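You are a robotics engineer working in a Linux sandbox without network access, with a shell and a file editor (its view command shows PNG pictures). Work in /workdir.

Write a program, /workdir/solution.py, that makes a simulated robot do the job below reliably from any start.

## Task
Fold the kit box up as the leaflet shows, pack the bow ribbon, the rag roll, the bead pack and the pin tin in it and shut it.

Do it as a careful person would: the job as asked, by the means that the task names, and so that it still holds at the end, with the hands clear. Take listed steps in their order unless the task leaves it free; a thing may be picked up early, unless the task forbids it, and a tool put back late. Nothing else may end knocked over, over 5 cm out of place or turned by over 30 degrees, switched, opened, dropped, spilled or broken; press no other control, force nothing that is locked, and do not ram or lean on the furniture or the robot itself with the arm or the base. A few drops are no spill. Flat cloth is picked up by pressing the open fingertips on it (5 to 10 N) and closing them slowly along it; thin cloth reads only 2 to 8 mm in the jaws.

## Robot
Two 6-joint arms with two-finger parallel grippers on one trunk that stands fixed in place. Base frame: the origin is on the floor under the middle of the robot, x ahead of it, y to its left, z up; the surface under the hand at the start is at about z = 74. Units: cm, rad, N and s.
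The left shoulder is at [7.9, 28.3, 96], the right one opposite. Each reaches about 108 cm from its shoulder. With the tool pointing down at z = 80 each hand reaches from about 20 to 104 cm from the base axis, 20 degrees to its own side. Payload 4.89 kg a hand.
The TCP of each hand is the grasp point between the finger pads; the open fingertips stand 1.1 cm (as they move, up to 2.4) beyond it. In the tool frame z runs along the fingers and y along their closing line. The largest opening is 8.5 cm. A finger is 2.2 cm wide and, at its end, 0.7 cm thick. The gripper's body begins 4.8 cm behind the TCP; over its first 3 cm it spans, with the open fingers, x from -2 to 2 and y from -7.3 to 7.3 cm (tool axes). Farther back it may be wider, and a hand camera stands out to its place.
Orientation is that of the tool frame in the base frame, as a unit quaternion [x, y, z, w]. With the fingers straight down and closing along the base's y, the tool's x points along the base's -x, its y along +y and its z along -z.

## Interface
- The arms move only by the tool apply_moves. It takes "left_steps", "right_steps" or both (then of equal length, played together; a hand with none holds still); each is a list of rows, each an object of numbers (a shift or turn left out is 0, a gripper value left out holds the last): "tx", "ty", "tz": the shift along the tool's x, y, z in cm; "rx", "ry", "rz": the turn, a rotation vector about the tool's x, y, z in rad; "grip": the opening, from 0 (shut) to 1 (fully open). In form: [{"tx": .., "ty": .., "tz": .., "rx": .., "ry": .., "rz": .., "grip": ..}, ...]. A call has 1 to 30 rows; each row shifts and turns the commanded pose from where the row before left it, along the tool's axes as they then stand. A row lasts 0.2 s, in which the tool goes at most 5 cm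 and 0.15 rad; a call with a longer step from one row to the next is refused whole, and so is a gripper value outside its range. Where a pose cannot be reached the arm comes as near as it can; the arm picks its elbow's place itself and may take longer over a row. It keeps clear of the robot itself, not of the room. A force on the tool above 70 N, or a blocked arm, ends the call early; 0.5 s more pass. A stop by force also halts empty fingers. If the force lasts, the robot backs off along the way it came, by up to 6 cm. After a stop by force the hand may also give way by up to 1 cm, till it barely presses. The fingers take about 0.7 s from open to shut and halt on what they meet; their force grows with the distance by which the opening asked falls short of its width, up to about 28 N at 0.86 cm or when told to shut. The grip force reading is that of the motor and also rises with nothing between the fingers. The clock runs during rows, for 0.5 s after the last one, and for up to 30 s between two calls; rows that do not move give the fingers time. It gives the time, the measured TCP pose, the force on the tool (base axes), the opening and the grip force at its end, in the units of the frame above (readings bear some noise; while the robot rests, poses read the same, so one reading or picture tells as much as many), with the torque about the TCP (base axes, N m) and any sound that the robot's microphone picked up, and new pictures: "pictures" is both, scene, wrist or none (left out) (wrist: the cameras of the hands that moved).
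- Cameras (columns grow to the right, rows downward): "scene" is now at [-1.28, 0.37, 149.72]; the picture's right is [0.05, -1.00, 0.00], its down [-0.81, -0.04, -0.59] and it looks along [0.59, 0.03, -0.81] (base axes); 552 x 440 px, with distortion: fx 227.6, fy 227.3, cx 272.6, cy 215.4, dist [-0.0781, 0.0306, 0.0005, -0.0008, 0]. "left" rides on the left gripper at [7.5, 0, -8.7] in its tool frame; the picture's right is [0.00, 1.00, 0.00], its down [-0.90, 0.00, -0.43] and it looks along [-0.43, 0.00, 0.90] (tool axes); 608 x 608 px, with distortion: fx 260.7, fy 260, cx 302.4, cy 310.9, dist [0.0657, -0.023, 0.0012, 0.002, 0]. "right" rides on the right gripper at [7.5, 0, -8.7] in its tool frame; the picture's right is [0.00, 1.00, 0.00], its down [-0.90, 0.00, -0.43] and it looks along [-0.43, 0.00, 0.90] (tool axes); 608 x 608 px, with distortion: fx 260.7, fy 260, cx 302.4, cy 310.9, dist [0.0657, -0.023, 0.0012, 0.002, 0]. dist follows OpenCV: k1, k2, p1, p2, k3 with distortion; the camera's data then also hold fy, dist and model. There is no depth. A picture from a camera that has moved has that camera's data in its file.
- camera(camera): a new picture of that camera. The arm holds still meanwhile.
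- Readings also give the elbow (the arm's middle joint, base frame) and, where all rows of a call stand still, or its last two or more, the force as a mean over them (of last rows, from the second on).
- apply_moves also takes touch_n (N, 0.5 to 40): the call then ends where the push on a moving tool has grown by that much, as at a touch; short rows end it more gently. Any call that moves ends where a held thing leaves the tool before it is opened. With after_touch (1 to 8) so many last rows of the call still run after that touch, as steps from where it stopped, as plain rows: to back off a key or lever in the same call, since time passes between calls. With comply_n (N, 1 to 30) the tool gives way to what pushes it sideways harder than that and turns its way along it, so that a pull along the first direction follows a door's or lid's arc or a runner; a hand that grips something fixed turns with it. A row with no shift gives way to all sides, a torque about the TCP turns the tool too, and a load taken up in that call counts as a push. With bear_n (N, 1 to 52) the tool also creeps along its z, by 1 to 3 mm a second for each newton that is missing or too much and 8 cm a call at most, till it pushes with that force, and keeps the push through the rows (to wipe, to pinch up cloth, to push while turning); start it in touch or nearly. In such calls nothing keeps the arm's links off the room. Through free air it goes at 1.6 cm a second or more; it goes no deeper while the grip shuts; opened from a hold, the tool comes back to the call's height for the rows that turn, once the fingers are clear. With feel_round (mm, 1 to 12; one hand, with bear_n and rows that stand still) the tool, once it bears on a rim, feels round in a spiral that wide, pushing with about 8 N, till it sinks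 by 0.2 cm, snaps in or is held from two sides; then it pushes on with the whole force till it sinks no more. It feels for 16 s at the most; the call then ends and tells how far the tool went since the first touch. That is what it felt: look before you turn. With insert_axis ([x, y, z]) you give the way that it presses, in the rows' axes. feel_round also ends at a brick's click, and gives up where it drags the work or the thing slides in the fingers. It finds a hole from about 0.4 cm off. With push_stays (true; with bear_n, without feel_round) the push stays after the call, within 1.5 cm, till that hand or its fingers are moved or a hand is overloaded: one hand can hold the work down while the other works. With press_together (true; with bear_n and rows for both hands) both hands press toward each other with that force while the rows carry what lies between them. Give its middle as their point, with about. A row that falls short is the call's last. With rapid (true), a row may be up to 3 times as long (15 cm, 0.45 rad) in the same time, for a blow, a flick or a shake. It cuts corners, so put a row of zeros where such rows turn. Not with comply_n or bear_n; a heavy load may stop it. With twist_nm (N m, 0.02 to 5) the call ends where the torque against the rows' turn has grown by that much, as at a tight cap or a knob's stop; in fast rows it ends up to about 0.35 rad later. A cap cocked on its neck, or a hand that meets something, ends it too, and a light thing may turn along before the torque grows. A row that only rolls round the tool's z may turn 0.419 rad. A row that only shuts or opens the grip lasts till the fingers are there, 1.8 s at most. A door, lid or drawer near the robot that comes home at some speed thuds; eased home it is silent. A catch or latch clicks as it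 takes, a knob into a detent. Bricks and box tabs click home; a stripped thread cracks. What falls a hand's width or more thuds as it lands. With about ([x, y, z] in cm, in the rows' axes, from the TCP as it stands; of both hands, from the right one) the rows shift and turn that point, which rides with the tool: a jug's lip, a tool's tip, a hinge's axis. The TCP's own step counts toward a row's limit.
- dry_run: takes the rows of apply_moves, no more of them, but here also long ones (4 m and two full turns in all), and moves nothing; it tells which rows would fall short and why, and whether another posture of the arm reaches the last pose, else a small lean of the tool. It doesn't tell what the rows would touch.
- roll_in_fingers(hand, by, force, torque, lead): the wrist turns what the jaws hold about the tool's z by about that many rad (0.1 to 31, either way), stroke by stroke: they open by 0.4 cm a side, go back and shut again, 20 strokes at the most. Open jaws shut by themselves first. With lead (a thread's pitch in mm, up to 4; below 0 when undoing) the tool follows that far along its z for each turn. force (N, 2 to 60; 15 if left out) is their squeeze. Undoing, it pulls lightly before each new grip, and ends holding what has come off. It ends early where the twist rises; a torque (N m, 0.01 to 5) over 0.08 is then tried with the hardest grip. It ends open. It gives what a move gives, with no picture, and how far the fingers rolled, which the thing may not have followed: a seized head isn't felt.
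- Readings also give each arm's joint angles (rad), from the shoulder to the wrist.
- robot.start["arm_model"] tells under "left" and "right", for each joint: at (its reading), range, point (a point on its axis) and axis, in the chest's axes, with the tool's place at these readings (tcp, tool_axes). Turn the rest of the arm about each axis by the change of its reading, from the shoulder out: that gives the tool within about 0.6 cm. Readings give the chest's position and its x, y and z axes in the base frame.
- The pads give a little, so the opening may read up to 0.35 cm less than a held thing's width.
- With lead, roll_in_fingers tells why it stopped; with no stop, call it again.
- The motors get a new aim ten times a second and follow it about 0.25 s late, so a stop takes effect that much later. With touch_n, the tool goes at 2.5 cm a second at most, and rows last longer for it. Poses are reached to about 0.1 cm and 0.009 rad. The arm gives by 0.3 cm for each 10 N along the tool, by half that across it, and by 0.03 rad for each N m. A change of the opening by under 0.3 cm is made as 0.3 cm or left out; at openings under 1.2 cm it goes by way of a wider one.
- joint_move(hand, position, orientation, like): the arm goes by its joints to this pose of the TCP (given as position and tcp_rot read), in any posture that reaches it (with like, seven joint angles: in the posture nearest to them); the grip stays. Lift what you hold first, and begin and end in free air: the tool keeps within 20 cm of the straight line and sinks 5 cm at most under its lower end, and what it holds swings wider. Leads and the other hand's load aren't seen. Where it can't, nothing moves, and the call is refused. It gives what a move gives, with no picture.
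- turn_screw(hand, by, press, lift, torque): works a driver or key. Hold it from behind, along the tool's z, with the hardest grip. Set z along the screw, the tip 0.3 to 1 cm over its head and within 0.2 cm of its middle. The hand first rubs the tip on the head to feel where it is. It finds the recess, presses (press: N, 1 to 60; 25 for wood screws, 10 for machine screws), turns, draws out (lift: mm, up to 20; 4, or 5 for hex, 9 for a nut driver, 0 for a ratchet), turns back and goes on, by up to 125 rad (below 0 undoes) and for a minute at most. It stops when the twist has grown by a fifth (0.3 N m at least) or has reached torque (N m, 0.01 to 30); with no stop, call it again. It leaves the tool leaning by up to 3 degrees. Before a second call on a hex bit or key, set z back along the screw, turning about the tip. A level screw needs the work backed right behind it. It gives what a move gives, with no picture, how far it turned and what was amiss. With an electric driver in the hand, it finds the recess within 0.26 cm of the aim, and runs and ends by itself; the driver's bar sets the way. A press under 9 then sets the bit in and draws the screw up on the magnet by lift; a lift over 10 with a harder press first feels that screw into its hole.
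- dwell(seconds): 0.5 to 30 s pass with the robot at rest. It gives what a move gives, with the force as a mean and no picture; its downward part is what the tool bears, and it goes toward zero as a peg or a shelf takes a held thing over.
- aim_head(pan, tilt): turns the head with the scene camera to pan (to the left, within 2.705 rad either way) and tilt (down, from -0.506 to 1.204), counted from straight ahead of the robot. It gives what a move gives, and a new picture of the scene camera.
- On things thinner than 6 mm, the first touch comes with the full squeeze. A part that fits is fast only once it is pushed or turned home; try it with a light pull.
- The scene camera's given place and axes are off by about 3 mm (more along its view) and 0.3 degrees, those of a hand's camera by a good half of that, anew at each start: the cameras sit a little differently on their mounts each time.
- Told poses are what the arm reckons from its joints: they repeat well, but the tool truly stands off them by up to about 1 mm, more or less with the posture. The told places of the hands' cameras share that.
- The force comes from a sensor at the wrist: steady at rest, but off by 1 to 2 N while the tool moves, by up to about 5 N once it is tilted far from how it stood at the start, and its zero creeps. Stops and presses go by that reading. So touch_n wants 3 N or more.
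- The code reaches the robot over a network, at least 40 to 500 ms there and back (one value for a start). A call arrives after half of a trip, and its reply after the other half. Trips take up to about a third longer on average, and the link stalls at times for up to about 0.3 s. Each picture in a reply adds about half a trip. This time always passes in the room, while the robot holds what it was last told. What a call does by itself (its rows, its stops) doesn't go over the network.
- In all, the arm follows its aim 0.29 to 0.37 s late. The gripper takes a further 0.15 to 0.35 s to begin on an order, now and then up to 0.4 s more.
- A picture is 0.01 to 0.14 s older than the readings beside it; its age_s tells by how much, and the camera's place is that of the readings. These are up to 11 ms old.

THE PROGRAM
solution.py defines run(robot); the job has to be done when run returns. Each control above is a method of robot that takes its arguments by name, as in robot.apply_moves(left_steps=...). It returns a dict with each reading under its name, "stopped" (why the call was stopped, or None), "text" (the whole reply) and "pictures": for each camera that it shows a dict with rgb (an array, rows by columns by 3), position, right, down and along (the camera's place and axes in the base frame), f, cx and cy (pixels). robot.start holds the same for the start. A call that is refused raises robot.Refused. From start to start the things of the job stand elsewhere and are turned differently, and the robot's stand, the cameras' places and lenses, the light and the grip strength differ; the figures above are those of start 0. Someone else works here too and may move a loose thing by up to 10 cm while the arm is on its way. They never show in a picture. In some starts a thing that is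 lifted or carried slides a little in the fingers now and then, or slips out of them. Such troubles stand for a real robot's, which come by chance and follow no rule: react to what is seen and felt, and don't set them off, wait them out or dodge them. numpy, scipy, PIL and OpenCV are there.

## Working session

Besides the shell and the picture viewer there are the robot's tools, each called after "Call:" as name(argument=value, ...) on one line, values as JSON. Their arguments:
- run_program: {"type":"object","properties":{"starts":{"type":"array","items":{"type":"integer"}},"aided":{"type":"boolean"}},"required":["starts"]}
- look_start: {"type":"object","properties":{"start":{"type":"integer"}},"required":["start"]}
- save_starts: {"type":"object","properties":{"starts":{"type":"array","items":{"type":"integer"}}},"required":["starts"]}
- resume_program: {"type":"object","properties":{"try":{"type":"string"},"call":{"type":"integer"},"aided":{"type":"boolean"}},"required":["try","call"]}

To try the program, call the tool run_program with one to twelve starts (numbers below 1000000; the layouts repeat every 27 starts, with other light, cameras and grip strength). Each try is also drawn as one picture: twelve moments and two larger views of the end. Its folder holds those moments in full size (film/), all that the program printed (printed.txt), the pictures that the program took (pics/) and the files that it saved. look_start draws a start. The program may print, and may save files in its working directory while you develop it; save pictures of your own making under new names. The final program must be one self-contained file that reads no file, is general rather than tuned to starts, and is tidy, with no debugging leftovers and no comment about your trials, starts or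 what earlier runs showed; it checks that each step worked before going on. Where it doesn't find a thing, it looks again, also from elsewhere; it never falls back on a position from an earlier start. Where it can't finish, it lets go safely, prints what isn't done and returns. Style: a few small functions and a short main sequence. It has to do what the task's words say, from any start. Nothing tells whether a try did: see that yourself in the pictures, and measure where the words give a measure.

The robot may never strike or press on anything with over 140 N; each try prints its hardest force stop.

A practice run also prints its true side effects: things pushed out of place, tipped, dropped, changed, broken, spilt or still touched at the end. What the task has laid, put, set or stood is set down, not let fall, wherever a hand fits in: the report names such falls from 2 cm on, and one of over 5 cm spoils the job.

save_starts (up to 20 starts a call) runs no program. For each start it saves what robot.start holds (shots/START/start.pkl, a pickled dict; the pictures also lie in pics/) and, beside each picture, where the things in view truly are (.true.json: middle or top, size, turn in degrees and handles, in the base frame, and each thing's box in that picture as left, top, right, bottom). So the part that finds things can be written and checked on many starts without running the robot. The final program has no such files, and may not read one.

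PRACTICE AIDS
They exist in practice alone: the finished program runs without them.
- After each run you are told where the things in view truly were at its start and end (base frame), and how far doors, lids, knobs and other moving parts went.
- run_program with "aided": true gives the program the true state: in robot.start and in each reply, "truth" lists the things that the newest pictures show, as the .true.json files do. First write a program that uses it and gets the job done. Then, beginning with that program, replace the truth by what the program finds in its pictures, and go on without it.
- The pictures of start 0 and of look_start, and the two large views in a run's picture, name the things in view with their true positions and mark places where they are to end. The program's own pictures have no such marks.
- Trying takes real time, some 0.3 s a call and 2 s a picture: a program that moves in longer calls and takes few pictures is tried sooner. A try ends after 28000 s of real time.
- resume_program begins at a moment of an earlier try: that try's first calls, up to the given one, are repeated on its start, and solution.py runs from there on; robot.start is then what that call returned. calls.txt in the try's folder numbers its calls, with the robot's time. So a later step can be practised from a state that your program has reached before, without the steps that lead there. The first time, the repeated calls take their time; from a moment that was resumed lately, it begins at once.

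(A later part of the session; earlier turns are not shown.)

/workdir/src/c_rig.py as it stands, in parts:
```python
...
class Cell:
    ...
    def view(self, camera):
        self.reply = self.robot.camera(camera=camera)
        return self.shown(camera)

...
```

```bash
cd /workdir && cat src/e_fold.py src/f_pack.py src/g_main.py src/z_dev.py; cat mk.sh p.sh mont.py
```

```text
# ---------------------------------------------------------------- side walls, wings and flap

def astride(site, inner, tilt, gap):
    """Jaws across a crease, tilted inward, with the inner fingertip at (out, up) of it."""
    crease, way, axes = site
    R = rot(np.cross(way, Z), tilt) @ axes
    out, up = np.array(inner) + gap / 2 * np.array([cos(tilt), sin(tilt)])
    return crease * [1, 1, 0] + out * way + up * Z + 1.1 * np.sign(np.round(axes[2, 0], 3)) * R[:, 0], R, gap


def stroke(site, length, start, push=1.1, squeeze=0.6):
    """One finger pins the card, the other sticks to a low panel's edge and lifts it as the hand tilts."""
    inset, height = 7.9 - length * cos(start), max(length * sin(start), 0.2)
    poses = [astride(site, (-inset, 0.3), -2, 8.5)]
    for tilt in np.r_[-2, -2, np.arange(-2, 20, 1.5)]:
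        tip = np.array([-inset, 0.3 + 0.7 * sin(max(tilt, 0))])
        foot = tip + height * np.array([-sin(tilt), cos(tilt)]) - [0, 0.15]
        along = foot @ [cos(tilt), sin(tilt)]
        gap = np.sqrt(along ** 2 + length ** 2 - foot @ foot) - along
        poses.append(astride(site, tip + [squeeze / 2 + push * sin(tilt), -push], tilt, gap - squeeze))
    return poses


def scoop(site, length, start, lead=0.4, sink=0.5):
    """Pinch a panel between its edge and its inner face, so that it stands up in the jaws."""
    height = min(length * sin(start) - 0.3, 2.4)

    def at(angle, gap):
        width = (0.3 + height * cos(angle)) / sin(angle)
        middle = length * cos(angle) + 0.15 * sin(angle) - width / 2
        return astride(site, (middle - gap / 2, length * sin(angle) - height - sink), 0, gap)
    angles = np.arange(start, 90.1, 0.5)
    widths = (0.3 + height * cos(angles)) / sin(angles)
    gaps = np.arange(widths[0] - lead, 1.2, -0.33)
    poses, angle = [at(start, widths[0] + 1.6)] + [at(start, gaps[0] if len(gaps) else 0.0)] * 3, start
    for gap in gaps[1:]:
        poses.append(at(angle, gap))
        angle = np.interp(-gap - lead, -widths, angles)
        poses.append(at(angle, gap))
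    return poses + [at(a, 0.0) for a in np.r_[angle, np.linspace(angle, 90, 10)]], length - height - sink / 2


def bend(site, radius, angle):
    """Shut jaws on a panel's faces."""
    return astride(site, (radius * cos(angle), 0.15 + radius * sin(angle)), angle - 90, 0.0)


def on_edge(site, length, angle):
    """Shut fingertips pressed on a panel's edge."""
    press = np.interp(angle, [90, 130], [0.35, 0.15])
    return astride(site, (length * cos(angle), 0.15 + length * sin(angle) + 0.15 * abs(cos(angle)) - press), 0, 0.0)


def span(name):
    """How far a panel reaches from its crease."""
    return ((PANELS[name].outline - PANELS[name].crease) @ PANELS[name].way).max()


def raising(angles, name, tilt):
    parent, middle, way, _ = PANELS[name]
    across, length, jobs = np.cross(Z, way), span(name), []
    for at, camera, lean in itertools.product((0,) if name in WINGS else (0, -3, 3), (1, -1), (-24, -12, 0, 12, 24)):
        site = middle + at * across, way, rot(way, lean) @ upright(camera * across)
        first, *_, last = stroke(site, length, 0, 0, 0)
        poses = [raised(first, 7), first, last, scoop(site, length, 22)[0][0], bend(site, length - 1.6, tilt)]
        jobs.append(Option(abs(lean) / 15 + abs(at) / 10, poses, site))
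    return Task(angles, jobs, touched=family(name), resting=(name, parent))


def fold_up(cell, name, least, tilt, hold, topple):
    """Lift a panel by strokes, bend it over in the jaws, and press it farther if it still springs back too far."""
    length = span(name)
    for _ in range(14):
        start = max(cell.angles[name], 0)
        if start >= least:
            return
        choice = approach(cell, raising(cell.angles, name, tilt))
        hand, site, start = choice.hand, choice.job.data, max(cell.angles[name], 0)
        if length * sin(start) < 1.7:
            first, *poses = stroke(site, length, start)
            cell.work(hand, [raised(first, 3), raised(first, 0.5), raised(first, -1.1)], step=2)
            cell.work(hand, poses)
            cell.work(hand, [gaping(raised(poses[-1], 1.1), 8.5)] * 3 + [raised(first, 7)])
            expected = start + 10
        elif start < least - 16 or not topple:
            if start > least - 16:
                tilt += 1.6 * (least + 6 - start)
            (first, *poses), radius = scoop(site, length, start)
            tilts = [bend(site, radius, angle) for angle in np.linspace(90, tilt, 12)]
            cell.work(hand, [raised(first, 5), raised(first, 1), first], step=2)
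            cell.work(hand, poses + tilts)
            cell.wait(hold)
            free = gaping(tilts[0], 4 if topple else 6)
            cell.work(hand, tilts[::-2] + tilts[:1] + [free] * 3 + [raised(free, 6)])
            expected = 0.6 * (tilt - 15) + hold / 6
        else:
            poses = [on_edge(site, length, angle) for angle in np.r_[start, np.linspace(start, topple, 20)]]
            cell.work(hand, [raised(poses[0], 3)] * 4 + [raised(poses[0], 0.8)], step=2)
            cell.work(hand, poses)
            cell.wait(0.5 if topple < 170 else 15)
            cell.work(hand, [raised(pose, 0.5) for pose in poses[:4:-2]] + [raised(poses[0], 6)])
            expected, topple = 0.6 * (topple - 15), min(topple + 4, 172)
        look(cell, hand, **{name: expected})
    raise Failed(f'the {name} does not stand')


# ---------------------------------------------------------------- ears

def pin_options(spots):
    """Open fingertips on the card, leaning about their closing line with the camera on top."""
    options = []
    for (x, y), way, lean in itertools.product(spots, range(0, 360, 30), (10, 25, 38)):
        R = rot(np.cross(Z, heading(way)), lean) @ upright(-heading(way))
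        pose = np.array([x, y, 0.3 + 1.1 * sin(lean)]) - 1.1 * cos(lean) * heading(way), R, 8.0
        options.append(Option(lean / 100, [raised(pose, 7), pose]))
    return options


def pin(cell, hand, pose):
    """Press the card onto the table; the push stays while the other hand works."""
    cell.work(hand, [raised(pose, 1.5), raised(pose, 0.05)], step=2)
    cell.move(hand, [cell.aim[hand]] * 8, bear_n=25, push_stays=True, insert_axis=(pose[1].T @ -Z).tolist())


def ear_grip(name, angles, turn, camera, lean):
    """Jaws on an ear's faces, with the fingers along its crease."""
    _, crease, way, _ = PANELS[name]
    out = np.sign(crease[0]) * X
    grip = crease + 5.2 * way, rot(Z, lean) @ np.column_stack([camera * way, np.cross(-out, camera * way), -out]), 0.0
    return carried([grip], *folded(name, {**angles, name: turn}))[0]


def turning_in(angles, name, over):
    jobs = []
    for camera, lean in itertools.product((1, -1), (0, 15, -15)):
        path = [ear_grip(name, angles, turn, camera, lean) for turn in np.linspace(angles[name], over, 24)]
        above, clear = (backed(gaping(ear_grip(name, angles, turn, camera, lean), 3), 7) for turn in (angles[name], 97))
        jobs.append(Option(abs(lean) / 15, [above] + path[::4] + [path[-1], clear], path))
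    pins = pin_options(itertools.product((-4, 4), (-17.5, 19, 27)))
    return Task(angles, jobs, pins, touched=(name, PANELS[name].parent), resting=('inner',))


def fold_ear(cell, name, over=157):
    """Roll an ear inward in the jaws, while the other hand keeps the box from turning along."""
    corner = PANELS[name].crease * Y + PANELS[PANELS[name].parent].crease * X
    for _ in range(4):
        start = cell.angles[name]
        if start >= 88:
            return
        _, _, hand, job, hold = approach(cell, turning_in(cell.angles, name, over))
        path, end = job.data, int(np.interp(97, [start, over], [0, 23]))
        pin(cell, OTHER[hand], hold.poses[1])
        cell.work(hand, [gaping(path[0], 3)] + path[:1] * 5, step=2)
        lifted = [raised(turned(pose, corner, X, 1.5 * np.sign(corner[1])), 0.25) for pose in path]
        cell.work(hand, lifted)
        cell.wait(12)
        free = gaping(path[end], 3)
        cell.work(hand, lifted[:end:-1] + [path[end]] + [free] * 4 + [backed(free, 7)])
        cell.work(OTHER[hand], [raised(hold.poses[1], 1.5), hold.poses[0]], step=2)
        look(cell, hand, **{name: 0.65 * (over - 15)})
        over = min(over + 5, 167) if cell.angles[name] > 70 else over
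    if cell.angles[name] < 88:
        raise Failed(f'the {name} does not stay in')


# ---------------------------------------------------------------- front and back wall

def tipping(angles, wall):
    _, pivot, ahead, _ = PANELS[wall]
    axis, turns, jobs = np.cross(Z, ahead), np.linspace(0, 92, 26), []
    for name, camera, lean in itertools.product(SIDES, (1, -1), (25, 35, 45, 55)):
        _, crease, way, _ = PANELS[name]
        R, t = folded(name, angles)
        grip = R @ (crease + 2.4 * way + 5 * ahead) + t, R @ np.column_stack([camera * Y, np.cross(-way, camera * Y), -way]), 0.0
        grip = turned(grip, backed(grip, 1.2)[0], R @ Z * np.sign(R[0, 2] * axis[0]), -lean)
        path = [raised(turned(grip, pivot, axis, turn), 0.05) for turn in turns]
        jobs.append(Option(abs(lean - 45) / 30, [gaping(shifted(grip, 6 * R @ way), 3)] + path[::5], path))
    tips = [(rot(axis, turn), pivot - rot(axis, turn) @ pivot) for turn in np.r_[0, turns[::5]]]
    return Task(angles, jobs, touched=SIDES + EARS + (wall,), resting=(wall,), tips=tips)


def tip_over(cell, wall, least):
    """Hold a side wall and tip the box onto its front or back wall, so that the table folds that wall."""
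    for _ in range(4):
        if cell.angles[wall] >= least:
            return
        _, _, hand, (_, (above, *_), path), _ = approach(cell, tipping(cell.angles, wall))
        cell.work(hand, [gaping(path[0], 3)] + path[:1] * 5, step=2)
        cell.work(hand, path[1:])
        cell.wait(20)
        cell.work(hand, path[::-1] + [gaping(path[0], 3)] * 4 + [above])
        look(cell, hand, **{wall: 38})
    if cell.angles[wall] < least - 6:
        raise Failed(f'the {wall} wall does not rise')


def on_inner(front, top, inner, along, lift):
    return on_panel('inner', dict(zip(ROLL, (front, top, inner))), np.array([0, -15.14 - along, -lift]))


def finger_on(state, camera):
    """state: the three creases, distance along the inner wall, lift off it, lean, gap, finger (-1 outer, 1 inner)."""
    *spot, lean, gap, finger = state
    turn = rot(X, -lean)
    return on_inner(*spot) - finger * gap / 2 * turn @ Y, turn @ upright(camera * X), gap


def gripping(front, top, inner, along=3.3, gap=0):
    return front, top, inner, along, -0.15, front + top + inner - 90, gap, 0


def squeezing(front, top, inner, less):
    """One fingertip on the inner wall and one on the front wall, equally far from their fold."""
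    line = on_inner(front, top, inner, 3.5, 0) - on_panel('front', {'front': front}, np.array([0, -11, 0]))
    return front, top, inner, 3.5, -0.2, -np.degrees(np.arctan2(line[2], line[1])), norm(line) - less, 1


# States of the front wall and the hand, and the rows to each, till the inner wall hangs in the box.
ROLLING = [(gripping(88, 12, 12), 12), (gripping(91, 35, 29), 10), ((91, 35, 29, 3.3, 0, 65, 0.3, -1), 1),
           ((91, 36, 30, 3.3, 0, 64, 3, -1), 8), ((91, 42, 33, 3.3, 0, 20, 3, -1), 10), ((91, 45, 35, 3.3, 0, -15, 3, -1), 8),
           ((91, 45, 35, 3.3, 0, -15, 0, -1), 10), ((91, 45, 35, 3.3, 0, 0, 0, 1), 5), ((91, 45, 38, 3.3, 0, -2, 3, 1), 10),
           ((90, 90, 25, 3.3, -0.3, 18, 3, 1), 10), ((90, 70, 15, 3.3, 0, 0, 3, 1), 8), ((90, 70, 15, 3.3, 0, -2, 6.5, 1), 10),
           ((90, 72, 16, 3.3, 0, -35, 6.5, 1), 8), (squeezing(90, 76, 18, 0.2), 4), (squeezing(90, 90, 35, 0.5), 8),
           (squeezing(90, 90, 60, 0.5), 8)]


def pinching(camera, height, gap):
    return np.array([0, -8.82 + max(gap - 1, 0) / 2, height]), upright(camera * X), gap


def rolling_in(angles):
    now = [angles[name] for name in ROLL]
    states = [gripping(*now, 9, 3), gripping(*now, gap=3), gripping(*now)] + [state for state, _ in ROLLING]
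    jobs = [Option(0, [finger_on(state, camera) for state in states], camera) for camera in (1, -1)]
    return Task(angles, jobs, touched=ROLL + EARS[:2])


def roll_in(cell):
    """Roll the inner wall over the ears, pinch it against the front wall and press its tabs into their slots."""
    for _ in range(3):
        _, _, hand, (_, (_, around, grip, *_), camera), _ = approach(cell, rolling_in(cell.angles))
        cell.work(hand, [around] + [grip] * 5, step=2)
        state = gripping(*(cell.angles[name] for name in ROLL))
        for key, n in ROLLING:
            cell.work(hand, [finger_on(s, camera) for s in between([state, key], n)])
            state = key
        cell.work(hand, [pinching(camera, z, 3.2) for z in (2.2, 2.2, 2.2, 1.5, 0.9, 0.9)]
                  + [pinching(camera, 0.8, gap) for gap in (2.8, 2.4, 2, 1.6, 1.2, 0, 0, 0, 0, 0, 0)])
        shut = pinching(camera, 0.8, 0)
        for lean in (0, 0, 6, -6, 0, 6, -6, 0):
            if cell.reply[hand + '_finger_gap'] > 1.15:
                cell.work(hand, [turned(shut, shut[0], X, lean)] * 12)
        cell.work(hand, [gaping(shut, 5)] * 4 + [raised(gaping(shut, 5), 9)])
        top = np.array([0, -8.7, 4.0]), upright(camera * X), 0.0
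        cell.work(hand, [raised(top, 5)] * 4 + [raised(top, 2), top, top, raised(top, 7)], step=0.7)
        look(cell, hand, front=90, top=90, inner=90)
        if abs(cell.angles['front'] - 90) < 5 and sum(cell.angles[name] for name in ROLL) > 260:
            return
    raise Failed('the inner wall does not lock')


# ---------------------------------------------------------------- the lid

def lifting_lid(angles):
    states = between([(angles['back'], angles['lid']), (40, 56)], 14) + between([(40, 56), (42, 25)], 7)
    jobs = []
    for wing, camera, lean, y in itertools.product(WINGS, (1, -1), (30, 40, 50, 60), (21, 23, 25)):
        grip = np.array([PANELS[wing].crease[0], y, 0.6 + 1.1 * sin(lean)]), rot(X, -lean) @ upright(camera * Y), 0.0
        path = [raised(carried([grip], *folded('lid', {'back': back, 'lid': lid}))[0], 0.05)
                for back, lid in [(angles['back'], angles['lid'])] + states]
        R, t = folded('lid', {'back': 42, 'lid': 25})
        path.append(turned(path[-1], R @ PANELS[wing].crease + t, R @ np.cross(PANELS[wing].way, Z), 10))
        clear = backed(gaping(path[-1], 3.5), 7)
        jobs.append(Option(lean / 100, [backed(gaping(path[0], 3), 7)] + path[:15:7] + [clear], path))
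    return Task(angles, jobs, touched=LID)


def raise_lid(cell):
    """Take the lid by a wing and bend it up, so that it can be pushed from behind."""
    for _ in range(3):
        if cell.angles['back'] + cell.angles['lid'] > 52:
            return
        _, _, hand, (_, (*_, clear), path), _ = approach(cell, lifting_lid(cell.angles))
        cell.work(hand, [gaping(path[0], 3)] + path[:1] * 5, step=2)
        cell.work(hand, path[1:] + [gaping(path[-1], 3.5)] * 4 + [clear])
        look(cell, hand, lid=22, back=42)
    if cell.angles['back'] + cell.angles['lid'] < 45:
        raise Failed('the lid does not rise')


def leaning(point, lean, aside):
    """Both fingertips against something from behind."""
    turn = rot(X, -lean)
    return point + aside * X + 1.1 * turn @ Y, turn @ upright(Y), 7.0


def behind_lid(state, aside):
    """On the lid's back, or on its top edge while that stands out farther."""
    back, total, along, lean = state
    point, edge = on_panel('lid', {'back': back, 'lid': total - back}, np.array([[0, 14.45 + along, 0], [0, 31.9, 0]]))
    return leaning(np.array([0, max(point[1], edge[1]), point[2]]), lean, aside)


def on_flap(state, camera):
    """The lower fingertip on the flap's outer face, 3 cm from the lid."""
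    total, flap, tilt, slack = state
    gap = min(3 * sin(flap) / sin(180 - total + tilt) + slack, 8.5)
    point = on_panel('flap', {'back': 90, 'lid': total - 90, 'flap': flap}, np.array([0, 34.75, 0]))
    return point + gap / 2 * rot(X, tilt) @ Y, rot(X, tilt) @ upright(camera * X), gap


def on_lid(state, camera):
    total, tilt, gap = state
    point = on_panel('lid', {'back': 90, 'lid': total - 90}, np.array([0, 27.8, 0]))
    return point - gap / 2 * rot(X, tilt) @ Y, rot(X, tilt) @ upright(camera * X), gap


def closing(angles):
    back, total, flap = angles['back'], angles['back'] + angles['lid'], angles['flap']
    keys = [(back, total, 15, 0)] + [key for key in ((62, 90, 14.5, 0), (88, 128, 14.3, 0), (90, 138, 12, 10), (90, 148, 7.5, 20))
                                     if key[1] > min(total + 5, 147)]
    pins = []
    for aside in (0, 2.5, -2.5):
        push = [behind_lid(state, aside) for state in keys[:1] + between(keys, 7)]
        first, stop = shifted(push[0], 1.5 * Y), leaning(np.array([0, 9.35, 4.3]), 15, aside)
        pins.append(Option(abs(aside) / 5, [backed(first, 6), first, push[-1], stop], push))
    tuck = [(148, flap, 30, 2), (151, flap + 6, 30, 2), (151, 85, 30, 2), (151, 108, 30, 1), (160, 108, 30, 0.4), (168.5, 108, 30, 0.3)]
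    jobs = []
    for camera in (1, -1):
        poses = [on_flap(state, camera) for state in tuck]
        down = [on_lid(state, camera) for state in between([(168.5, 30, poses[-1][2]), (170, 15, 5.2), (175, 8, 5.5), (181.5, 8, 5.5)], 7)]
        paths = [on_flap(state, camera) for state in tuck[:1] + between(tuck, 7)], down
        jobs.append(Option(0, [backed(poses[0], 6)] + poses + down[-1:] + [raised(down[-1], 7)], paths))
    return Task(angles, jobs, pins, touched=LID, held=LID)


def shut_lid(cell):
    """One hand pushes the lid over and then backs the box; the other tucks the flap in and presses the lid down."""
    for _ in range(3):
        _, _, hand, (_, (above, *_, clear), (tuck, down)), (_, (_, first, _, stop), push) = approach(cell, closing(cell.angles))
        rear = OTHER[hand]
        cell.work(rear, [first] + push)
        cell.angles.update(back=90, lid=58)
        measure(cell, [cell.view(hand), cell.view(rear)], {})
        cell.work(hand, tuck[:8], step=2)
        cell.work(rear, [shifted(stop, Y + 4 * Z), shifted(stop, Y), stop], step=2)
        cell.work(hand, tuck[8:22])
        if cell.work(hand, tuck[22:] + down[:-4], touch_n=10):
            cell.work(hand, down[-4:])
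            cell.wait(30)
            cell.work(hand, [raised(down[-1], 1)], step=0.2)
            cell.work(hand, [clear], step=1)
        else:
            cell.work(hand, [above], step=1)
        cell.work(rear, [shifted(stop, Y), shifted(stop, 8 * Y + Z)], step=2)
        look(cell, hand, lid=90, flap=89)
        if cell.angles['back'] + cell.angles['lid'] > 175:
            return
    raise Failed('the lid does not stay shut')


# ---------------------------------------------------------------- packing

SLOTS = [np.array([x, y, 0.75]) for y in (3, -3.5) for x in (3.6, -3.6)]


def putting(slot, width):
    return [[raised(pose, 7.5), pose] for pose in ((slot, upright(camera * Y), width + 1) for camera in (1, -1))]


def taking(cell, name, place):
    width, spot = GOODS[name][0], unplaced(place[0] + 0.4 * Z, cell.place)
    turns = (0, 180) if name == 'bead pack' else range(0, 360, 45)
    poses = [(spot, upright(heading(place[1] - cell.place[1] + turn)), width + 2) for turn in turns]
    return [[raised(pose, 7.5), pose] for pose in poses]


def packing(cell, name, place, slot):
    """The task of setting a good into the box, for the hands that can also take it."""
    takes = [Option(0, poses) for poses in taking(cell, name, place)]
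    hands = [hand for hand in SIDE if cell.choose(Task(cell.angles, takes, hands=(hand,)), cell.place).room > 0.3]
    return Task(cell.angles, [Option(0, poses) for poses in putting(slot, GOODS[name][0])], hands=hands or tuple(SIDE))


def carry(cell, name, place, slot):
    """Take a good and set it down in the box."""
    width = GOODS[name][0]
    jobs = [Option(0, take + put) for take in taking(cell, name, place) for put in putting(slot, width)]
    choice = cell.choose(Task(cell.angles, jobs), cell.place)
    cell.bring(choice)
    hand, (over, take, above, put) = choice.hand, choice.job.poses
    cell.work(hand, [take], step=2.5)
    over, take, above, low = (gaping(pose, width - 1.5) for pose in (over, take, above, put))
    cell.work(hand, [take] * 5)
    if cell.work(hand, [over], step=2.5, holding=True):
        path = cell.route(hand, posed([above], cell.place)[0], load=2.5)
        if path and cell.move(hand, path, holding=True):
            cell.work(hand, [raised(low, 1.5)], step=2.5, holding=True)
            cell.work(hand, [low], touch_n=6, holding=True)
    free = gaping(cell.aim[hand], width + 1)
    cell.move(hand, [free] * 4 + [raised(free, max(0, TABLE + 9 - free[0][2]))], step=2.5)
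    return hand


def pack(cell):
    goods = find_goods(cell)
    cell.avoid(goods=NOTHING, **{name: NOTHING for name in GOODS})
    make_room(cell, *(packing(cell, name, goods[name], slot) for name, slot in zip(GOODS, SLOTS)),
              lifting_lid(cell.angles), closing({**cell.angles, 'back': 42, 'lid': 22}))
    for name, slot in zip(GOODS, SLOTS):
        cell.avoid(**{n: good_points(n, goods[n]) if n != name else NOTHING for n in GOODS})
        carry(cell, name, goods[name], slot)
        goods[name] = placed(slot - 0.45 * Z, cell.place), 0
    cell.avoid(**{name: NOTHING for name in GOODS})


# ---------------------------------------------------------------- the job

def stand_clear(cell):
    """Open both hands and take them away."""
    for hand in SIDE:
        tip, R, gap = cell.aim[hand]
        if tip[2] < TABLE + 20:
            free = tip, R, min(gap + 2, 8.5)
            cell.move(hand, [free] * 4 + [backed(free, 8)], step=2)
    for hand in SIDE:
        path = cell.route(hand, parking(hand, 25))
        if path:
            cell.move(hand, path)


def run(robot):
    cell = Cell(robot)
    steps = [('find the kit', survey, ())]
    steps += [(f'raise the {name}', fold_up, (name, 82, 149, 30, 160)) for name in SIDES]
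    steps += [(f'turn the {name} in', fold_ear, (name,)) for name in EARS]
    steps += [('raise the front wall', tip_over, ('front', 35)), ('lock the front wall', roll_in, ())]
    steps += [(f'raise the {name}', fold_up, (name, 88, 146, 0.5, 168)) for name in WINGS]
    steps += [('bend the flap', fold_up, ('flap', 58, 132, 0.5, 0)), ('raise the back wall', tip_over, ('back', 28)),
              ('pack the goods', pack, ()), ('raise the lid', raise_lid, ()), ('shut the lid', shut_lid, ())]
    for k, (_, step, details) in enumerate(steps):
        try:
            step(cell, *details)
        except (Failed, robot.Refused) as reason:
            print(f'Stopped because {reason}. Not done:', ', '.join(name for name, _, _ in steps[k:]))
            break
    stand_clear(cell)


# ---------------------------------------------------------------- DEV
import pickle, sys, time
np.set_printoptions(precision=1, suppress=True, linewidth=200)
TRUE, RECORD = {}, []
TNAME = {'front': 'front wall', 'top': 'wall top', 'inner': 'inner wall', 'back': 'back wall', 'flap': 'lid flap', 'left wing': 'left lid wing', 'right wing': 'right lid wing'}
PIVOT = {'base': (0, 0), 'front': (0, -9.16), 'top': (0, -14.46), 'inner': (0, -15.14), 'back': (0, 9.16), 'lid': (0, 14.45), 'flap': (0, 31.75), 'left side': (-10.15, 0), 'right side': (10.15, 0), 'left wing': (-9.7, 23.1), 'right wing': (9.7, 23.1),
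 'left front ear': (-12.88, -8.82), 'right front ear': (12.88, -8.82), 'left back ear': (-12.88, 8.82), 'right back ear': (12.88, 8.82)}
SHORT = {n: ''.join(w[0] for w in n.split()) if ' ' in n else n[:2] for n in PANELS}
def tname(n): return 'kit box' if n == 'base' else 'kit box ' + TNAME.get(n, n)
_shown = Cell.shown
def shown(self, camera):
    v = _shown(self, camera); tr = self.reply.get('truth') or []
    if isinstance(tr, dict): tr = tr.get('things', [])
    v.truth = {t['name']: t for t in tr}; TRUE.update(v.truth); v.time = self.reply['time']
    return v
Cell.shown = shown
def true_state(cell, views):
    new = {}
    for v in views: new.update(v.truth)
    angles = dict(cell.angles); known = {n: new[tname(n)]['now'] for n in PANELS if n != 'base' and tname(n) in new}
    angles.update(known); P, Q = [], []
    for n, (parent, crease, way, _) in PANELS.items():
        t = new.get(tname(n))
        if t: P.append(on_panel(parent or 'base', angles, np.array([*PIVOT[n], 0.15]))[:2]); Q.append(t.get('pivot', t['centre'])[:2])
    if len(P) < 3: return None, angles, known
    P, Q = np.array(P), np.array(Q); p, q = P - P.mean(0), Q - Q.mean(0)
    yaw = np.degrees(np.arctan2((p[:, 0] * q[:, 1] - p[:, 1] * q[:, 0]).sum(), (p * q).sum()))
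    yaw = cell.place[1] + (yaw - cell.place[1] + 180) % 360 - 180
    return (np.r_[Q.mean(0) - rot(Z, yaw)[:2, :2] @ P.mean(0), TABLE], yaw), angles, known
def record(kind, cell, views, **more):
    RECORD.append(dict(kind=kind, place=cell.place, angles=dict(cell.angles), mounts=dict(cell.mounts), board=cell.board, time=cell.reply['time'],
        views=[(v.name, {k: x for k, x in v.lens.items() if k != 'rgb'}, v.arms, v.truth) for v in views], **more))
    pickle.dump(RECORD, open('record.pkl', 'wb'))
def say(cell, *a): print('[%.0f]' % cell.reply['time'], *a, flush=True)
_move = Cell.move
def move(self, hand, poses, step=4.5, holding=False, **options):
    done = _move(self, hand, poses, step, holding, **options)
    extra = [l for l in self.reply['text'].split('\n') if l and not l.startswith(('time', 'left_', 'right_', 'chest', 'head', 'left joints', 'right joints')) and 'changed by as much' not in l]
    f = sys._getframe(1); f = f.f_back if f.f_code.co_name in ('work', 'move') else f
    if extra and ('bear_n' not in options or not done): say(self, '   !', hand, f.f_code.co_name, f.f_lineno, ' | '.join(extra)[:200])
    elif norm(self.force(hand)) > 28: say(self, '   ! force', hand, f.f_code.co_name, f.f_lineno, self.force(hand))
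    return done
Cell.move = move
_approach = approach
def approach(cell, task, *later):
    c = _approach(cell, task, *later); say(cell, sys._getframe(1).f_code.co_name, c.hand, 'room %.1f cost %.1f' % (c.room, c.job.cost)); return c
_slide = slide
def slide(cell, goal):
    say(cell, 'slide', (goal[0] - cell.place[0])[:2], '%.0f' % (goal[1] - cell.place[1])); _slide(cell, goal)
    say(cell, '   short by', (goal[0] - cell.place[0])[:2], '%.0f' % (goal[1] - cell.place[1]))
def changes(a, b): return ' '.join('%s=%.0f' % (SHORT[n], b[n]) for n in PANELS if abs(a[n] - b[n]) > 2)
if MODE == 'truth':
    def measure(cell, views, expected, calibrate=False):
        place, angles, known = true_state(cell, views)
        record('measure', cell, views, expected=expected, calibrate=calibrate, true=(place, known))
        old = {**cell.angles, **{n: -99 for n in expected}}
        say(cell, '      ', changes(old, angles), 'moved', place and (unplaced(place[0], cell.place)[:2], round(place[1] - cell.place[1], 1)), [n for n in expected if n not in known] or '')
        cell.place, cell.angles = place or cell.place, angles
        return place is not None and all(n in known or n == 'top' for n in expected)
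    def unmoved(cell, hand):
        views = [cell.view(hand)]; place, angles, known = true_state(cell, views)
        record('glance', cell, views, true=(place, known))
        if place and norm(place[0] - cell.place[0]) > 1: say(cell, 'MOVED', place[0] - cell.place[0]); return False
        return True
    def find_goods(cell):
        at = unplaced(cell.board[0], cell.place) + 3 * Z
        views = [view_from(cell, 'left', at, cell.board[1] - cell.place[1] + way, 30, (15, 30)) for way in (0, 180)]
        record('goods', cell, views)
        return {n: (np.r_[TRUE[n]['centre'][:2], TRUE[n]['foot_top_z'][0]], TRUE[n]['yaw'] + 90) for n in GOODS}
cd /workdir && (cat src/[a-g]_*.py; echo "MODE = '${1:-real}'"; cat src/z_dev.py; cat exp.py) > solution.py && python3 -c "import solution" ; rm -rf __pycache__
d=$(ls -d /workdir/runs/* | tail -${2:-1} | head -1); cut -c1-${1:-170} $d/printed.txt
import sys,glob,cv2,numpy as np
d=glob.glob(f'runs/{sys.argv[1]}*')[0]; size=int(sys.argv[2]); ims=[]
for n in sys.argv[3:]:
    f=glob.glob(f'{d}/pics/{n}*.png')[0]; im=cv2.imread(f); im=cv2.resize(im,(size,size*im.shape[0]//im.shape[1]),interpolation=cv2.INTER_AREA)
    im=np.pad(im,((0,size-im.shape[0]),(0,0),(0,0))); cv2.putText(im,n,(5,20),0,0.6,(0,255,255),2); ims.append(im)
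c=min(len(ims),max(1,1250//size))
while len(ims)%c: ims.append(0*ims[0])
cv2.imwrite('m1.png',np.vstack([np.hstack(ims[i:i+c]) for i in range(0,len(ims),c)]))
```

```bash
cd /workdir && sed -i "s/turns = (0, 180) if name == 'bead pack'/turns = (90, 270) if name == 'bead pack'/" src/f_pack.py && sh mk.sh truth
```

```text
(no output)
```

Call:
run_program(starts=[14,1], aided=true)

```text
start 14: the program crashed; ended at 17 s after 6 calls; force stops 0; side effects: none; picture: runs/079_start14/film.png
truly, at the start (base frame, cm): kit box middle [69.3, -9.6, 74.1], turned -134.0 degrees; bow ribbon middle [44.9, 9.8, 76.1], turned -54.0 degrees; kit box inside top [69.4, -9.7, 74.3], turned -134.0 degrees; rag roll middle [51.8, 14.8, 76.2], turned -54.0 degrees; bead pack middle [58.5, 19.6, 76.1], turned -54.0 degrees; pin tin middle [65.2, 24.4, 76.0], turned -54.0 degrees; kit box right front ear middle [52.0, -10.7, 74.1], turned to -0.0 degrees (shut 90.0, open 0.0); kit box right side middle [60.4, -18.8, 74.1], turned to -0.0 degrees (shut 90.0, open 0.0); kit box front wall middle [60.8, -1.4, 74.1], turned to -0.0 degrees (shut 90.0, open 0.0); kit box wall top middle [58.6, 0.7, 74.1], turned to -0.0 degrees (shut 90.0, open 0.0); kit box right back ear middle [68.9, -26.9, 74.1], turned to 0.0 degrees (shut 90.0, open 0.0); goods board middle [55.1, 17.1, 74.4], turned -54.0 degrees; kit box inner wall middle [56.5, 2.7, 74.1], turned to -0.0 degrees (shut 90.0, open 0.0); kit box back wall middle [77.8, -17.8, 74.1], turned to -0.0 degrees (shut 90.0, open 0.0); kit box left front ear middle [69.7, 7.8, 74.1], turned to -0.0 degrees (shut 90.0, open 0.0); kit box left side middle [78.2, -0.3, 74.1], turned to 0.0 degrees (shut 90.0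, open 0.0)
truly, at the end (base frame, cm): kit box middle [69.3, -9.6, 74.1], turned -134.0 degrees; bow ribbon middle [44.9, 9.8, 76.1], turned -54.0 degrees; kit box inside top [69.4, -9.7, 74.3], turned -134.0 degrees; rag roll middle [51.8, 14.8, 76.2], turned -54.0 degrees; bead pack middle [58.5, 19.6, 76.1], turned -54.0 degrees; pin tin middle [65.2, 24.4, 76.0], turned -54.0 degrees
truly, parts that move: kit box right front ear turns from 90 (shut) to 0 (open) degrees: -0 at the start, -0 to -0 on the way, -0 at the end; kit box right side turns from 90 (shut) to 0 (open) degrees: -0 at the start, -0 to -0 on the way, -0 at the end; kit box front wall turns from 90 (shut) to 0 (open) degrees: -0 at the start, -0 to -0 on the way, -0 at the end; kit box wall top turns from 90 (shut) to 0 (open) degrees: -0 at the start, -0 to -0 on the way, -0 at the end; kit box right back ear turns from 90 (shut) to 0 (open) degrees: 0 at the start, 0 to 0 on the way, 0 at the end; kit box inner wall turns from 90 (shut) to 0 (open) degrees: -0 at the start, -0 to -0 on the way, -0 at the end; kit box back wall turns from 90 (shut) to 0 (open) degrees: -0 at the start, -0 to -0 on the way, -0 at the end; kit box left front ear turns from 90 (shut) to 0 (open) degrees: -0 at the start, -0 to -0 on the way, -0 at the end
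Traceback (most recent call last):
  File "solution.py", line 1157, in run
    step(cell, *details)
    ~~~~^^^^^^^^^^^^^^^^
  File "solution.py", line 657, in survey
    views += [cell.view(camera) for camera in (cell.mounts if turn else ['scene'])]
              ~~~~~~~~~^^^^^^^^
  File "solution.py", line 452, in view
    return self.shown(camera)
           ~~~~~~~~~~^^^^^^^^
  File "solution.py", line 1176, in shown
    v = _shown(self, camera); tr = self.reply.get('truth') or []
  File "solution.py", line 455, in shown
    arms = np.concatenate([arm_spheres(hand, [self.measured(hand)])[0][0] for hand in SIDE])
                                              ~~~~~~~~~~~~~^^^^^^
  File "solution.py", line 438, in measured
    R = Rotation.from_quat(self.reply[hand + '_tcp_rot']).as_matrix()
                           ~~~~~~~~~~^^^^^^^^^^^^^^^^^^^
KeyError: 'left_tcp_rot'

start 1: the program crashed; ended at 16 s after 7 calls; force stops 0; side effects: none; picture: runs/079_start1/film.png
truly, at the start (base frame, cm): kit box middle [47.4, -51.3, 74.1], turned 170.0 degrees; bow ribbon middle [69.0, -13.4, 76.1], turned 106.0 degrees; kit box inside top [47.4, -51.5, 74.3], turned 170.0 degrees; rag roll middle [60.8, -15.8, 76.2], turned 106.0 degrees; bead pack middle [53.0, -18.0, 76.1], turned 106.0 degrees; pin tin middle [45.0, -20.3, 76.0], turned 106.0 degrees; kit box back wall middle [45.3, -63.0, 74.1], turned to -0.0 degrees (shut 90.0, open 0.0); kit box lid middle [43.4, -74.1, 74.1], turned to 0.0 degrees (shut 90.0, open 0.0); kit box left back ear middle [58.0, -65.1, 74.1], turned to 0.0 degrees (shut 90.0, open 0.0); kit box left lid wing middle [54.9, -76.5, 74.1], turned to 0.0 degrees (shut 90.0, open 0.0); kit box right back ear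 middle [32.8, -60.6, 74.1], turned to 0.0 degrees (shut 90.0, open 0.0); kit box right lid wing middle [31.7, -72.4, 74.1], turned to 0.0 degrees (shut 90.0, open 0.0); kit box lid flap middle [41.4, -84.8, 74.1], turned to 0.0 degrees (shut 90.0, open 0.0); kit box left side middle [60.0, -53.6, 74.1], turned to 0.0 degrees (shut 90.0, open 0.0); kit box right side middle [34.8, -49.1, 74.1], turned to 0.0 degrees (shut 90.0, open 0.0); goods board middle [57.0, -16.9, 74.4], turned 106.0 degrees
truly, at the end (base frame, cm): kit box middle [47.4, -51.3, 74.1], turned 170.0 degrees; bow ribbon middle [69.0, -13.4, 76.1], turned 106.0 degrees; kit box inside top [47.4, -51.5, 74.3], turned 170.0 degrees; rag roll middle [60.8, -15.8, 76.2], turned 106.0 degrees; bead pack middle [53.0, -18.0, 76.1], turned 106.0 degrees; pin tin middle [45.0, -20.3, 76.0], turned 106.0 degrees; kit box right lid wing middle [31.7, -72.4, 74.1], turned to 0.0 degrees (shut 90.0, open 0.0); kit box lid flap middle [41.4, -84.8, 74.1], turned to 0.0 degrees (shut 90.0, open 0.0); kit box lid middle [43.4, -74.1, 74.1], turned to 0.0 degrees (shut 90.0, open 0.0); kit box right back ear middle [32.8, -60.6, 74.1], turned to 0.0 degrees (shut 90.0, open 0.0); kit box back wall middle [45.3, -63.0, 74.1], turned to -0.0 degrees (shut 90.0, open 0.0); kit box left lid wing middle [54.9, -76.5, 74.1], turned to 0.0 degrees (shut 90.0, open 0.0); kit box right side middle [34.8, -49.1, 74.1], turned to 0.0 degrees (shut 90.0, open 0.0); kit box left back ear middle [58.0, -65.1, 74.1], turned to 0.0 degrees (shut 90.0, open 0.0)
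truly, parts that move: kit box back wall turns from 90 (shut) to 0 (open) degrees: -0 at the start, -0 to -0 on the way, -0 at the end; kit box lid turns from 90 (shut) to 0 (open) degrees: 0 at the start, 0 to 0 on the way, 0 at the end; kit box left back ear turns from 90 (shut) to 0 (open) degrees: 0 at the start, 0 to 0 on the way, 0 at the end; kit box left lid wing turns from 90 (shut) to 0 (open) degrees: 0 at the start, 0 to 0 on the way, 0 at the end; kit box right back ear turns from 90 (shut) to 0 (open) degrees: 0 at the start, 0 to 0 on the way, 0 at the end; kit box right lid wing turns from 90 (shut) to 0 (open) degrees: 0 at the start, 0 to 0 on the way, 0 at the end; kit box lid flap turns from 90 (shut) to 0 (open) degrees: 0 at the start, 0 to 0 on the way, 0 at the end; kit box left side turns from 90 (shut) to 0 (open) degrees: 0 at the start, 0 to 0 on the way, 0 at the end
Traceback (most recent call last):
  File "solution.py", line 1157, in run
    step(cell, *details)
    ~~~~^^^^^^^^^^^^^^^^
  File "solution.py", line 657, in survey
    views += [cell.view(camera) for camera in (cell.mounts if turn else ['scene'])]
              ~~~~~~~~~^^^^^^^^
  File "solution.py", line 452, in view
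    return self.shown(camera)
           ~~~~~~~~~~^^^^^^^^
  File "solution.py", line 1176, in shown
    v = _shown(self, camera); tr = self.reply.get('truth') or []
  File "solution.py", line 455, in shown
    arms = np.concatenate([arm_spheres(hand, [self.measured(hand)])[0][0] for hand in SIDE])
                                              ~~~~~~~~~~~~~^^^^^^
  File "solution.py", line 438, in measured
    R = Rotation.from_quat(self.reply[hand + '_tcp_rot']).as_matrix()
                           ~~~~~~~~~~^^^^^^^^^^^^^^^^^^^
KeyError: 'left_tcp_rot'
```

```bash
cd /workdir && sed -i "s/self.reply = self.robot.camera(camera=camera)/self.reply = {**self.reply, **self.robot.camera(camera=camera)}/" src/c_rig.py && sh mk.sh truth
```

```text
(no output)
```

Call:
run_program(starts=[14,1], aided=true)

```text
start 14: the program ran to its end; ended at 1538 s after 436 calls; force stops 0; side effects: none; picture: runs/080_start14/film.png
truly, at the start (base frame, cm): kit box middle [69.3, -9.6, 74.1], turned -134.0 degrees; bow ribbon middle [44.9, 9.8, 76.1], turned -54.0 degrees; kit box inside top [69.4, -9.7, 74.3], turned -134.0 degrees; rag roll middle [51.8, 14.8, 76.2], turned -54.0 degrees; bead pack middle [58.5, 19.6, 76.1], turned -54.0 degrees; pin tin middle [65.2, 24.4, 76.0], turned -54.0 degrees; kit box right front ear middle [52.0, -10.7, 74.1], turned to -0.0 degrees (shut 90.0, open 0.0); kit box right side middle [60.4, -18.8, 74.1], turned to -0.0 degrees (shut 90.0, open 0.0); kit box front wall middle [60.8, -1.4, 74.1], turned to -0.0 degrees (shut 90.0, open 0.0); kit box wall top middle [58.6, 0.7, 74.1], turned to -0.0 degrees (shut 90.0, open 0.0); kit box right back ear middle [68.9, -26.9, 74.1], turned to 0.0 degrees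 (shut 90.0, open 0.0); goods board middle [55.1, 17.1, 74.4], turned -54.0 degrees; kit box inner wall middle [56.5, 2.7, 74.1], turned to -0.0 degrees (shut 90.0, open 0.0); kit box back wall middle [77.8, -17.8, 74.1], turned to -0.0 degrees (shut 90.0, open 0.0); kit box left front ear middle [69.7, 7.8, 74.1], turned to -0.0 degrees (shut 90.0, open 0.0); kit box left side middle [78.2, -0.3, 74.1], turned to 0.0 degrees (shut 90.0, open 0.0)
truly, at the end (base frame, cm): 
truly, parts that move: kit box right front ear turns from 90 (shut) to 0 (open) degrees: -0 at the start, -23.1 to 157.3 on the way, 89.6 at the end; kit box right side turns from 90 (shut) to 0 (open) degrees: -0 at the start, -0 to 145.9 on the way, 89.6 at the end; kit box front wall turns from 90 (shut) to 0 (open) degrees: -0 at the start, -3 to 90.6 on the way, 89.5 at the end; kit box wall top turns from 90 (shut) to 0 (open) degrees: -0 at the start, -0.4 to 97.1 on the way, 89.8 at the end; kit box right back ear turns from 90 (shut) to 0 (open) degrees: 0 at the start, -23.5 to 157.5 on the way, 92 at the end; kit box inner wall turns from 90 (shut) to 0 (open) degrees: -0 at the start, -0 to 109.6 on the way, 89.4 at the end; kit box back wall turns from 90 (shut) to 0 (open) degrees: -0 at the start, -2 to 90.5 on the way, 87.9 at the end; kit box left front ear turns from 90 (shut) to 0 (open) degrees: -0 at the start, -21.1 to 156.8 on the way, 89.6 at the end
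, 0.1]), np.float64(0.4)) 
[460] fold_ear right room 2.1 cost 0.0
[517]        rfe=93 moved (array([-0.,  0.]), np.float64(0.0)) 
[517] slide [-2.  0.] -6
[542]         moved (array([-0.7,  1. ]), np.float64(5.6)) 
[542]    short by [-1.1  0.3] -6
[563] fold_ear right room 1.0 cost 0.0
[619]        lbe=94 moved (array([0., 0.]), np.float64(-0.1)) 
[641] fold_ear right room 2.5 cost 0.0
[693]        rbe=93 moved (array([0. , 0.1]), np.float64(-0.2)) 
[700] tip_over right room 2.5 cost 0.0
[753]        fr=43 moved (array([-0.2, -0. ]), np.float64(0.6)) 
[762] roll_in right room 2.5 cost 0.0
[826]    ! right roll_in 969 heard: click, click
[837]        fr=90 to=90 in=89 ls=89 lfe=90 rs=89 rfe=90 moved (array([-0. , -0.1]), np.float64(0.1)) 
[845] fold_up right room 0.6 cost 0.8
[864]        lw=13 moved (array([ 0.1, -0. ]), np.float64(-0.2)) 
[870] fold_up right room 0.8 cost 0.8
[890]        lw=20 moved (array([ 0.4, -0.2]), np.float64(-0.7)) 
[896] fold_up right room 1.4 cost 0.8
[916]        lw=25 moved (array([ 0.5, -0.1]), np.float64(-1.2)) 
[922] fold_up right room 2.2 cost 0.8
[951]        lw=80 moved (array([0.2, 0.1]), np.float64(0.2)) 
[958] fold_up right room 2.3 cost 0.8
[979]        lw=94 moved (array([-0.,  0.]), np.float64(0.1)) 
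[992] fold_up right room 0.6 cost 1.6
[1010]        rw=15 moved (array([-0. , -0.1]), np.float64(0.4)) 
[1014] fold_up right room 0.8 cost 1.6
[1033]        rw=26 moved (array([-0.1, -0.1]), np.float64(0.5)) 
[1037] fold_up right room 0.9 cost 1.6
[1074]        rw=80 moved (array([0.1, 0. ]), np.float64(-0.3)) 
[1087] fold_up right room 0.9 cost 1.6
[1116]        rw=94 moved (array([-0.1, -0.1]), np.float64(0.7)) 
[1120] fold_up right room 2.5 cost 0.0
[1138]        fl=13 moved (array([-0. , -0.2]), np.float64(-0.1)) 
[1142] fold_up right room 2.5 cost 0.0
[1160]        fl=21 moved (array([ 0. , -0.4]), np.float64(0.0)) 
[1164] fold_up right room 2.5 cost 0.0
[1182]        fl=28 moved (array([ 0. , -0.6]), np.float64(-0.1)) 
[1186] fold_up right room 2.5 cost 0.0
[1212]        fl=71 moved (array([-0.1, -0.2]), np.float64(-0.2)) 
[1223] tip_over right room 2.5 cost 0.0
[1274]        ba=34 moved (array([ 0.1, -0. ]), np.float64(-0.2)) 
[1390] raise_lid right room 2.5 cost 0.4
[1419]        ba=41 li=18 moved (array([-0.2,  0.1]), np.float64(-1.4)) 
[1439] shut_lid left room 1.9 cost 0.0
[1448]         moved (array([0., 0.]), np.float64(-0.3)) 
[1522]        ba=88 li=93 fl=87 moved (array([ 0.1, -0.2]), np.float64(-0.2))

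start 1: the program ran to its end; ended at 1503 s after 473 calls; force stops 5, the hardest at 70 N; side effects: none; picture: runs/080_start1/film.png
truly, at the start (base frame, cm): kit box middle [47.4, -51.3, 74.1], turned 170.0 degrees; bow ribbon middle [69.0, -13.4, 76.1], turned 106.0 degrees; kit box inside top [47.4, -51.5, 74.3], turned 170.0 degrees; rag roll middle [60.8, -15.8, 76.2], turned 106.0 degrees; bead pack middle [53.0, -18.0, 76.1], turned 106.0 degrees; pin tin middle [45.0, -20.3, 76.0], turned 106.0 degrees; kit box back wall middle [45.3, -63.0, 74.1], turned to -0.0 degrees (shut 90.0, open 0.0); kit box lid middle [43.4, -74.1, 74.1], turned to 0.0 degrees (shut 90.0, open 0.0); kit box left back ear middle [58.0, -65.1, 74.1], turned to 0.0 degrees (shut 90.0, open 0.0); kit box left lid wing middle [54.9, -76.5, 74.1], turned to 0.0 degrees (shut 90.0, open 0.0); kit box right back ear middle [32.8, -60.6, 74.1], turned to 0.0 degrees (shut 90.0, open 0.0); kit box right lid wing middle [31.7, -72.4, 74.1], turned to 0.0 degrees (shut 90.0, open 0.0); kit box lid flap middle [41.4, -84.8, 74.1], turned to 0.0 degrees (shut 90.0, open 0.0); kit box left side middle [60.0, -53.6, 74.1], turned to 0.0 degrees (shut 90.0, open 0.0); kit box right side middle [34.8, -49.1, 74.1], turned to 0.0 degrees (shut 90.0, open 0.0); goods board middle [57.0, -16.9, 74.4], turned 106.0 degrees
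truly, at the end (base frame, cm): kit box inside top [45.7, -44.0, 74.3], turned -178.0 degrees; kit box back wall middle [46.0, -53.1, 76.8], turned to 87.7 degrees (shut 90.0, open 0.0); kit box lid middle [45.8, -44.5, 79.3], turned to 93.4 degrees (shut 90.0, open 0.0); kit box right lid wing middle [36.2, -44.5, 77.2], turned to 92.9 degrees (shut 90.0, open 0.0); kit box left lid wing middle [55.3, -43.9, 77.2], turned to 92.8 degrees (shut 90.0, open 0.0); kit box right side middle [35.6, -44.2, 76.8], turned to 90.6 degrees (shut 90.0, open 0.0); kit box left side middle [55.9, -43.5, 76.8], turned to 90.5 degrees (shut 90.0, open 0.0); kit box wall top middle [45.4, -35.0, 79.5], turned to 88.3 degrees (shut 90.0, open 0.0); kit box lid flap middle [45.5, -35.8, 76.9], turned to 86.4 degrees (shut 90.0, open 0.0); kit box inner wall middle [45.5, -35.4, 76.9], turned to 90.9 degrees (shut 90.0, open 0.0); kit box front wall middle [45.4, -34.6, 76.8], turned to 89.5 degrees (shut 90.0, open 0.0); box leaflet middle [79.3, -52.6, 87.3], turned -98.0 degrees
truly, parts that move: kit box back wall turns from 90 (shut) to 0 (open) degrees: -0 at the start, -1.3 to 90.5 on the way, 87.7 at the end; kit box lid turns from 90 (shut) to 0 (open) degrees: 0 at the start, -1.1 to 93.4 on the way, 93.4 at the end; kit box left back ear turns from 90 (shut) to 0 (open) degrees: 0 at the start, -12.8 to 157.1 on the way, 89.5 at the end; kit box left lid wing turns from 90 (shut) to 0 (open) degrees: 0 at the start, 0 to 168 on the way, 92.8 at the end; kit box right back ear turns from 90 (shut) to 0 (open) degrees: 0 at the start, -27.8 to 156 on the way, 93.3 at the end; kit box right lid wing turns from 90 (shut) to 0 (open) degrees: 0 at the start, 0 to 168.8 on the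 way, 92.9 at the end; kit box lid flap turns from 90 (shut) to 0 (open) degrees: 0 at the start, 0 to 131.4 on the way, 86.4 at the end; kit box left side turns from 90 (shut) to 0 (open) degrees: 0 at the start, 0 to 142.1 on the way, 90.5 at the end
 far: 5, the hardest at 70 N
[1348]    ! right travel 538 stops so far: 5, the hardest at 70 N
[1354]    ! right travel 538 stops so far: 5, the hardest at 70 N
[1354]        ba=41 li=19 moved (array([0.1, 0.2]), np.float64(0.6)) 
[1359]    ! right travel 538 stops so far: 5, the hardest at 70 N
[1369]    ! left travel 538 stops so far: 5, the hardest at 70 N
[1369] shut_lid left room 1.7 cost 0.0
[1377]    ! right shut_lid 1056 stops so far: 5, the hardest at 70 N
[1377]         moved (array([ 0., -0.]), np.float64(-0.1)) 
[1381]    ! left shut_lid 1059 stops so far: 5, the hardest at 70 N
[1383]    ! right shut_lid 1060 stops so far: 5, the hardest at 70 N
[1387]    ! left shut_lid 1061 stops so far: 5, the hardest at 70 N
[1389]    ! left shut_lid 1062 stops so far: 5, the hardest at 70 N
[1393]    ! left move 1201 stops so far: 5, the hardest at 70 N
[1393]    ! left shut_lid 1068 stops so far: 5, the hardest at 70 N
[1395]    ! right shut_lid 1069 stops so far: 5, the hardest at 70 N
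[1397]    ! left travel 538 stops so far: 5, the hardest at 70 N
[1397]        ba=48 li=37 fl=72 lbe=90 moved (array([-0.4, -4.6]), np.float64(-0.2)) 
[1401]    ! right travel 538 stops so far: 5, the hardest at 70 N
[1404]    ! left travel 538 stops so far: 5, the hardest at 70 N
[1404] shut_lid left room 1.9 cost 0.0
[1410]    ! right shut_lid 1056 stops so far: 5, the hardest at 70 N
[1410]        ba=85 li=65 lbe=94 moved (array([-0., -0.]), np.float64(0.1)) 
[1415]    ! left shut_lid 1059 stops so far: 5, the hardest at 70 N
[1417]    ! right shut_lid 1060 stops so far: 5, the hardest at 70 N
[1421]    ! left shut_lid 1061 stops so far: 5, the hardest at 70 N
[1429]    ! left shut_lid 1062 stops so far: 5, the hardest at 70 N
[1430]    ! left shut_lid 1063 stops so far: 5, the hardest at 70 N
[1463]    ! left shut_lid 1065 stops so far: 5, the hardest at 70 N
[1465]    ! left shut_lid 1066 stops so far: 5, the hardest at 70 N
[1467]    ! right shut_lid 1069 stops so far: 5, the hardest at 70 N
[1476]    ! right travel 538 stops so far: 5, the hardest at 70 N
[1481]    ! left travel 538 stops so far: 5, the hardest at 70 N
[1484]    ! left travel 538 stops so far: 5, the hardest at 70 N
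[1484]        li=93 fl=86 moved (array([-0. ,  0.1]), np.float64(-0.3)) 
[1487]    ! left stand_clear 1139 stops so far: 5, the hardest at 70 N
[1498]    ! left stand_clear 1143 stops so far: 5, the hardest at 70 N
[1503]    ! right stand_clear 1143 stops so far: 5, the hardest at 70 N
```

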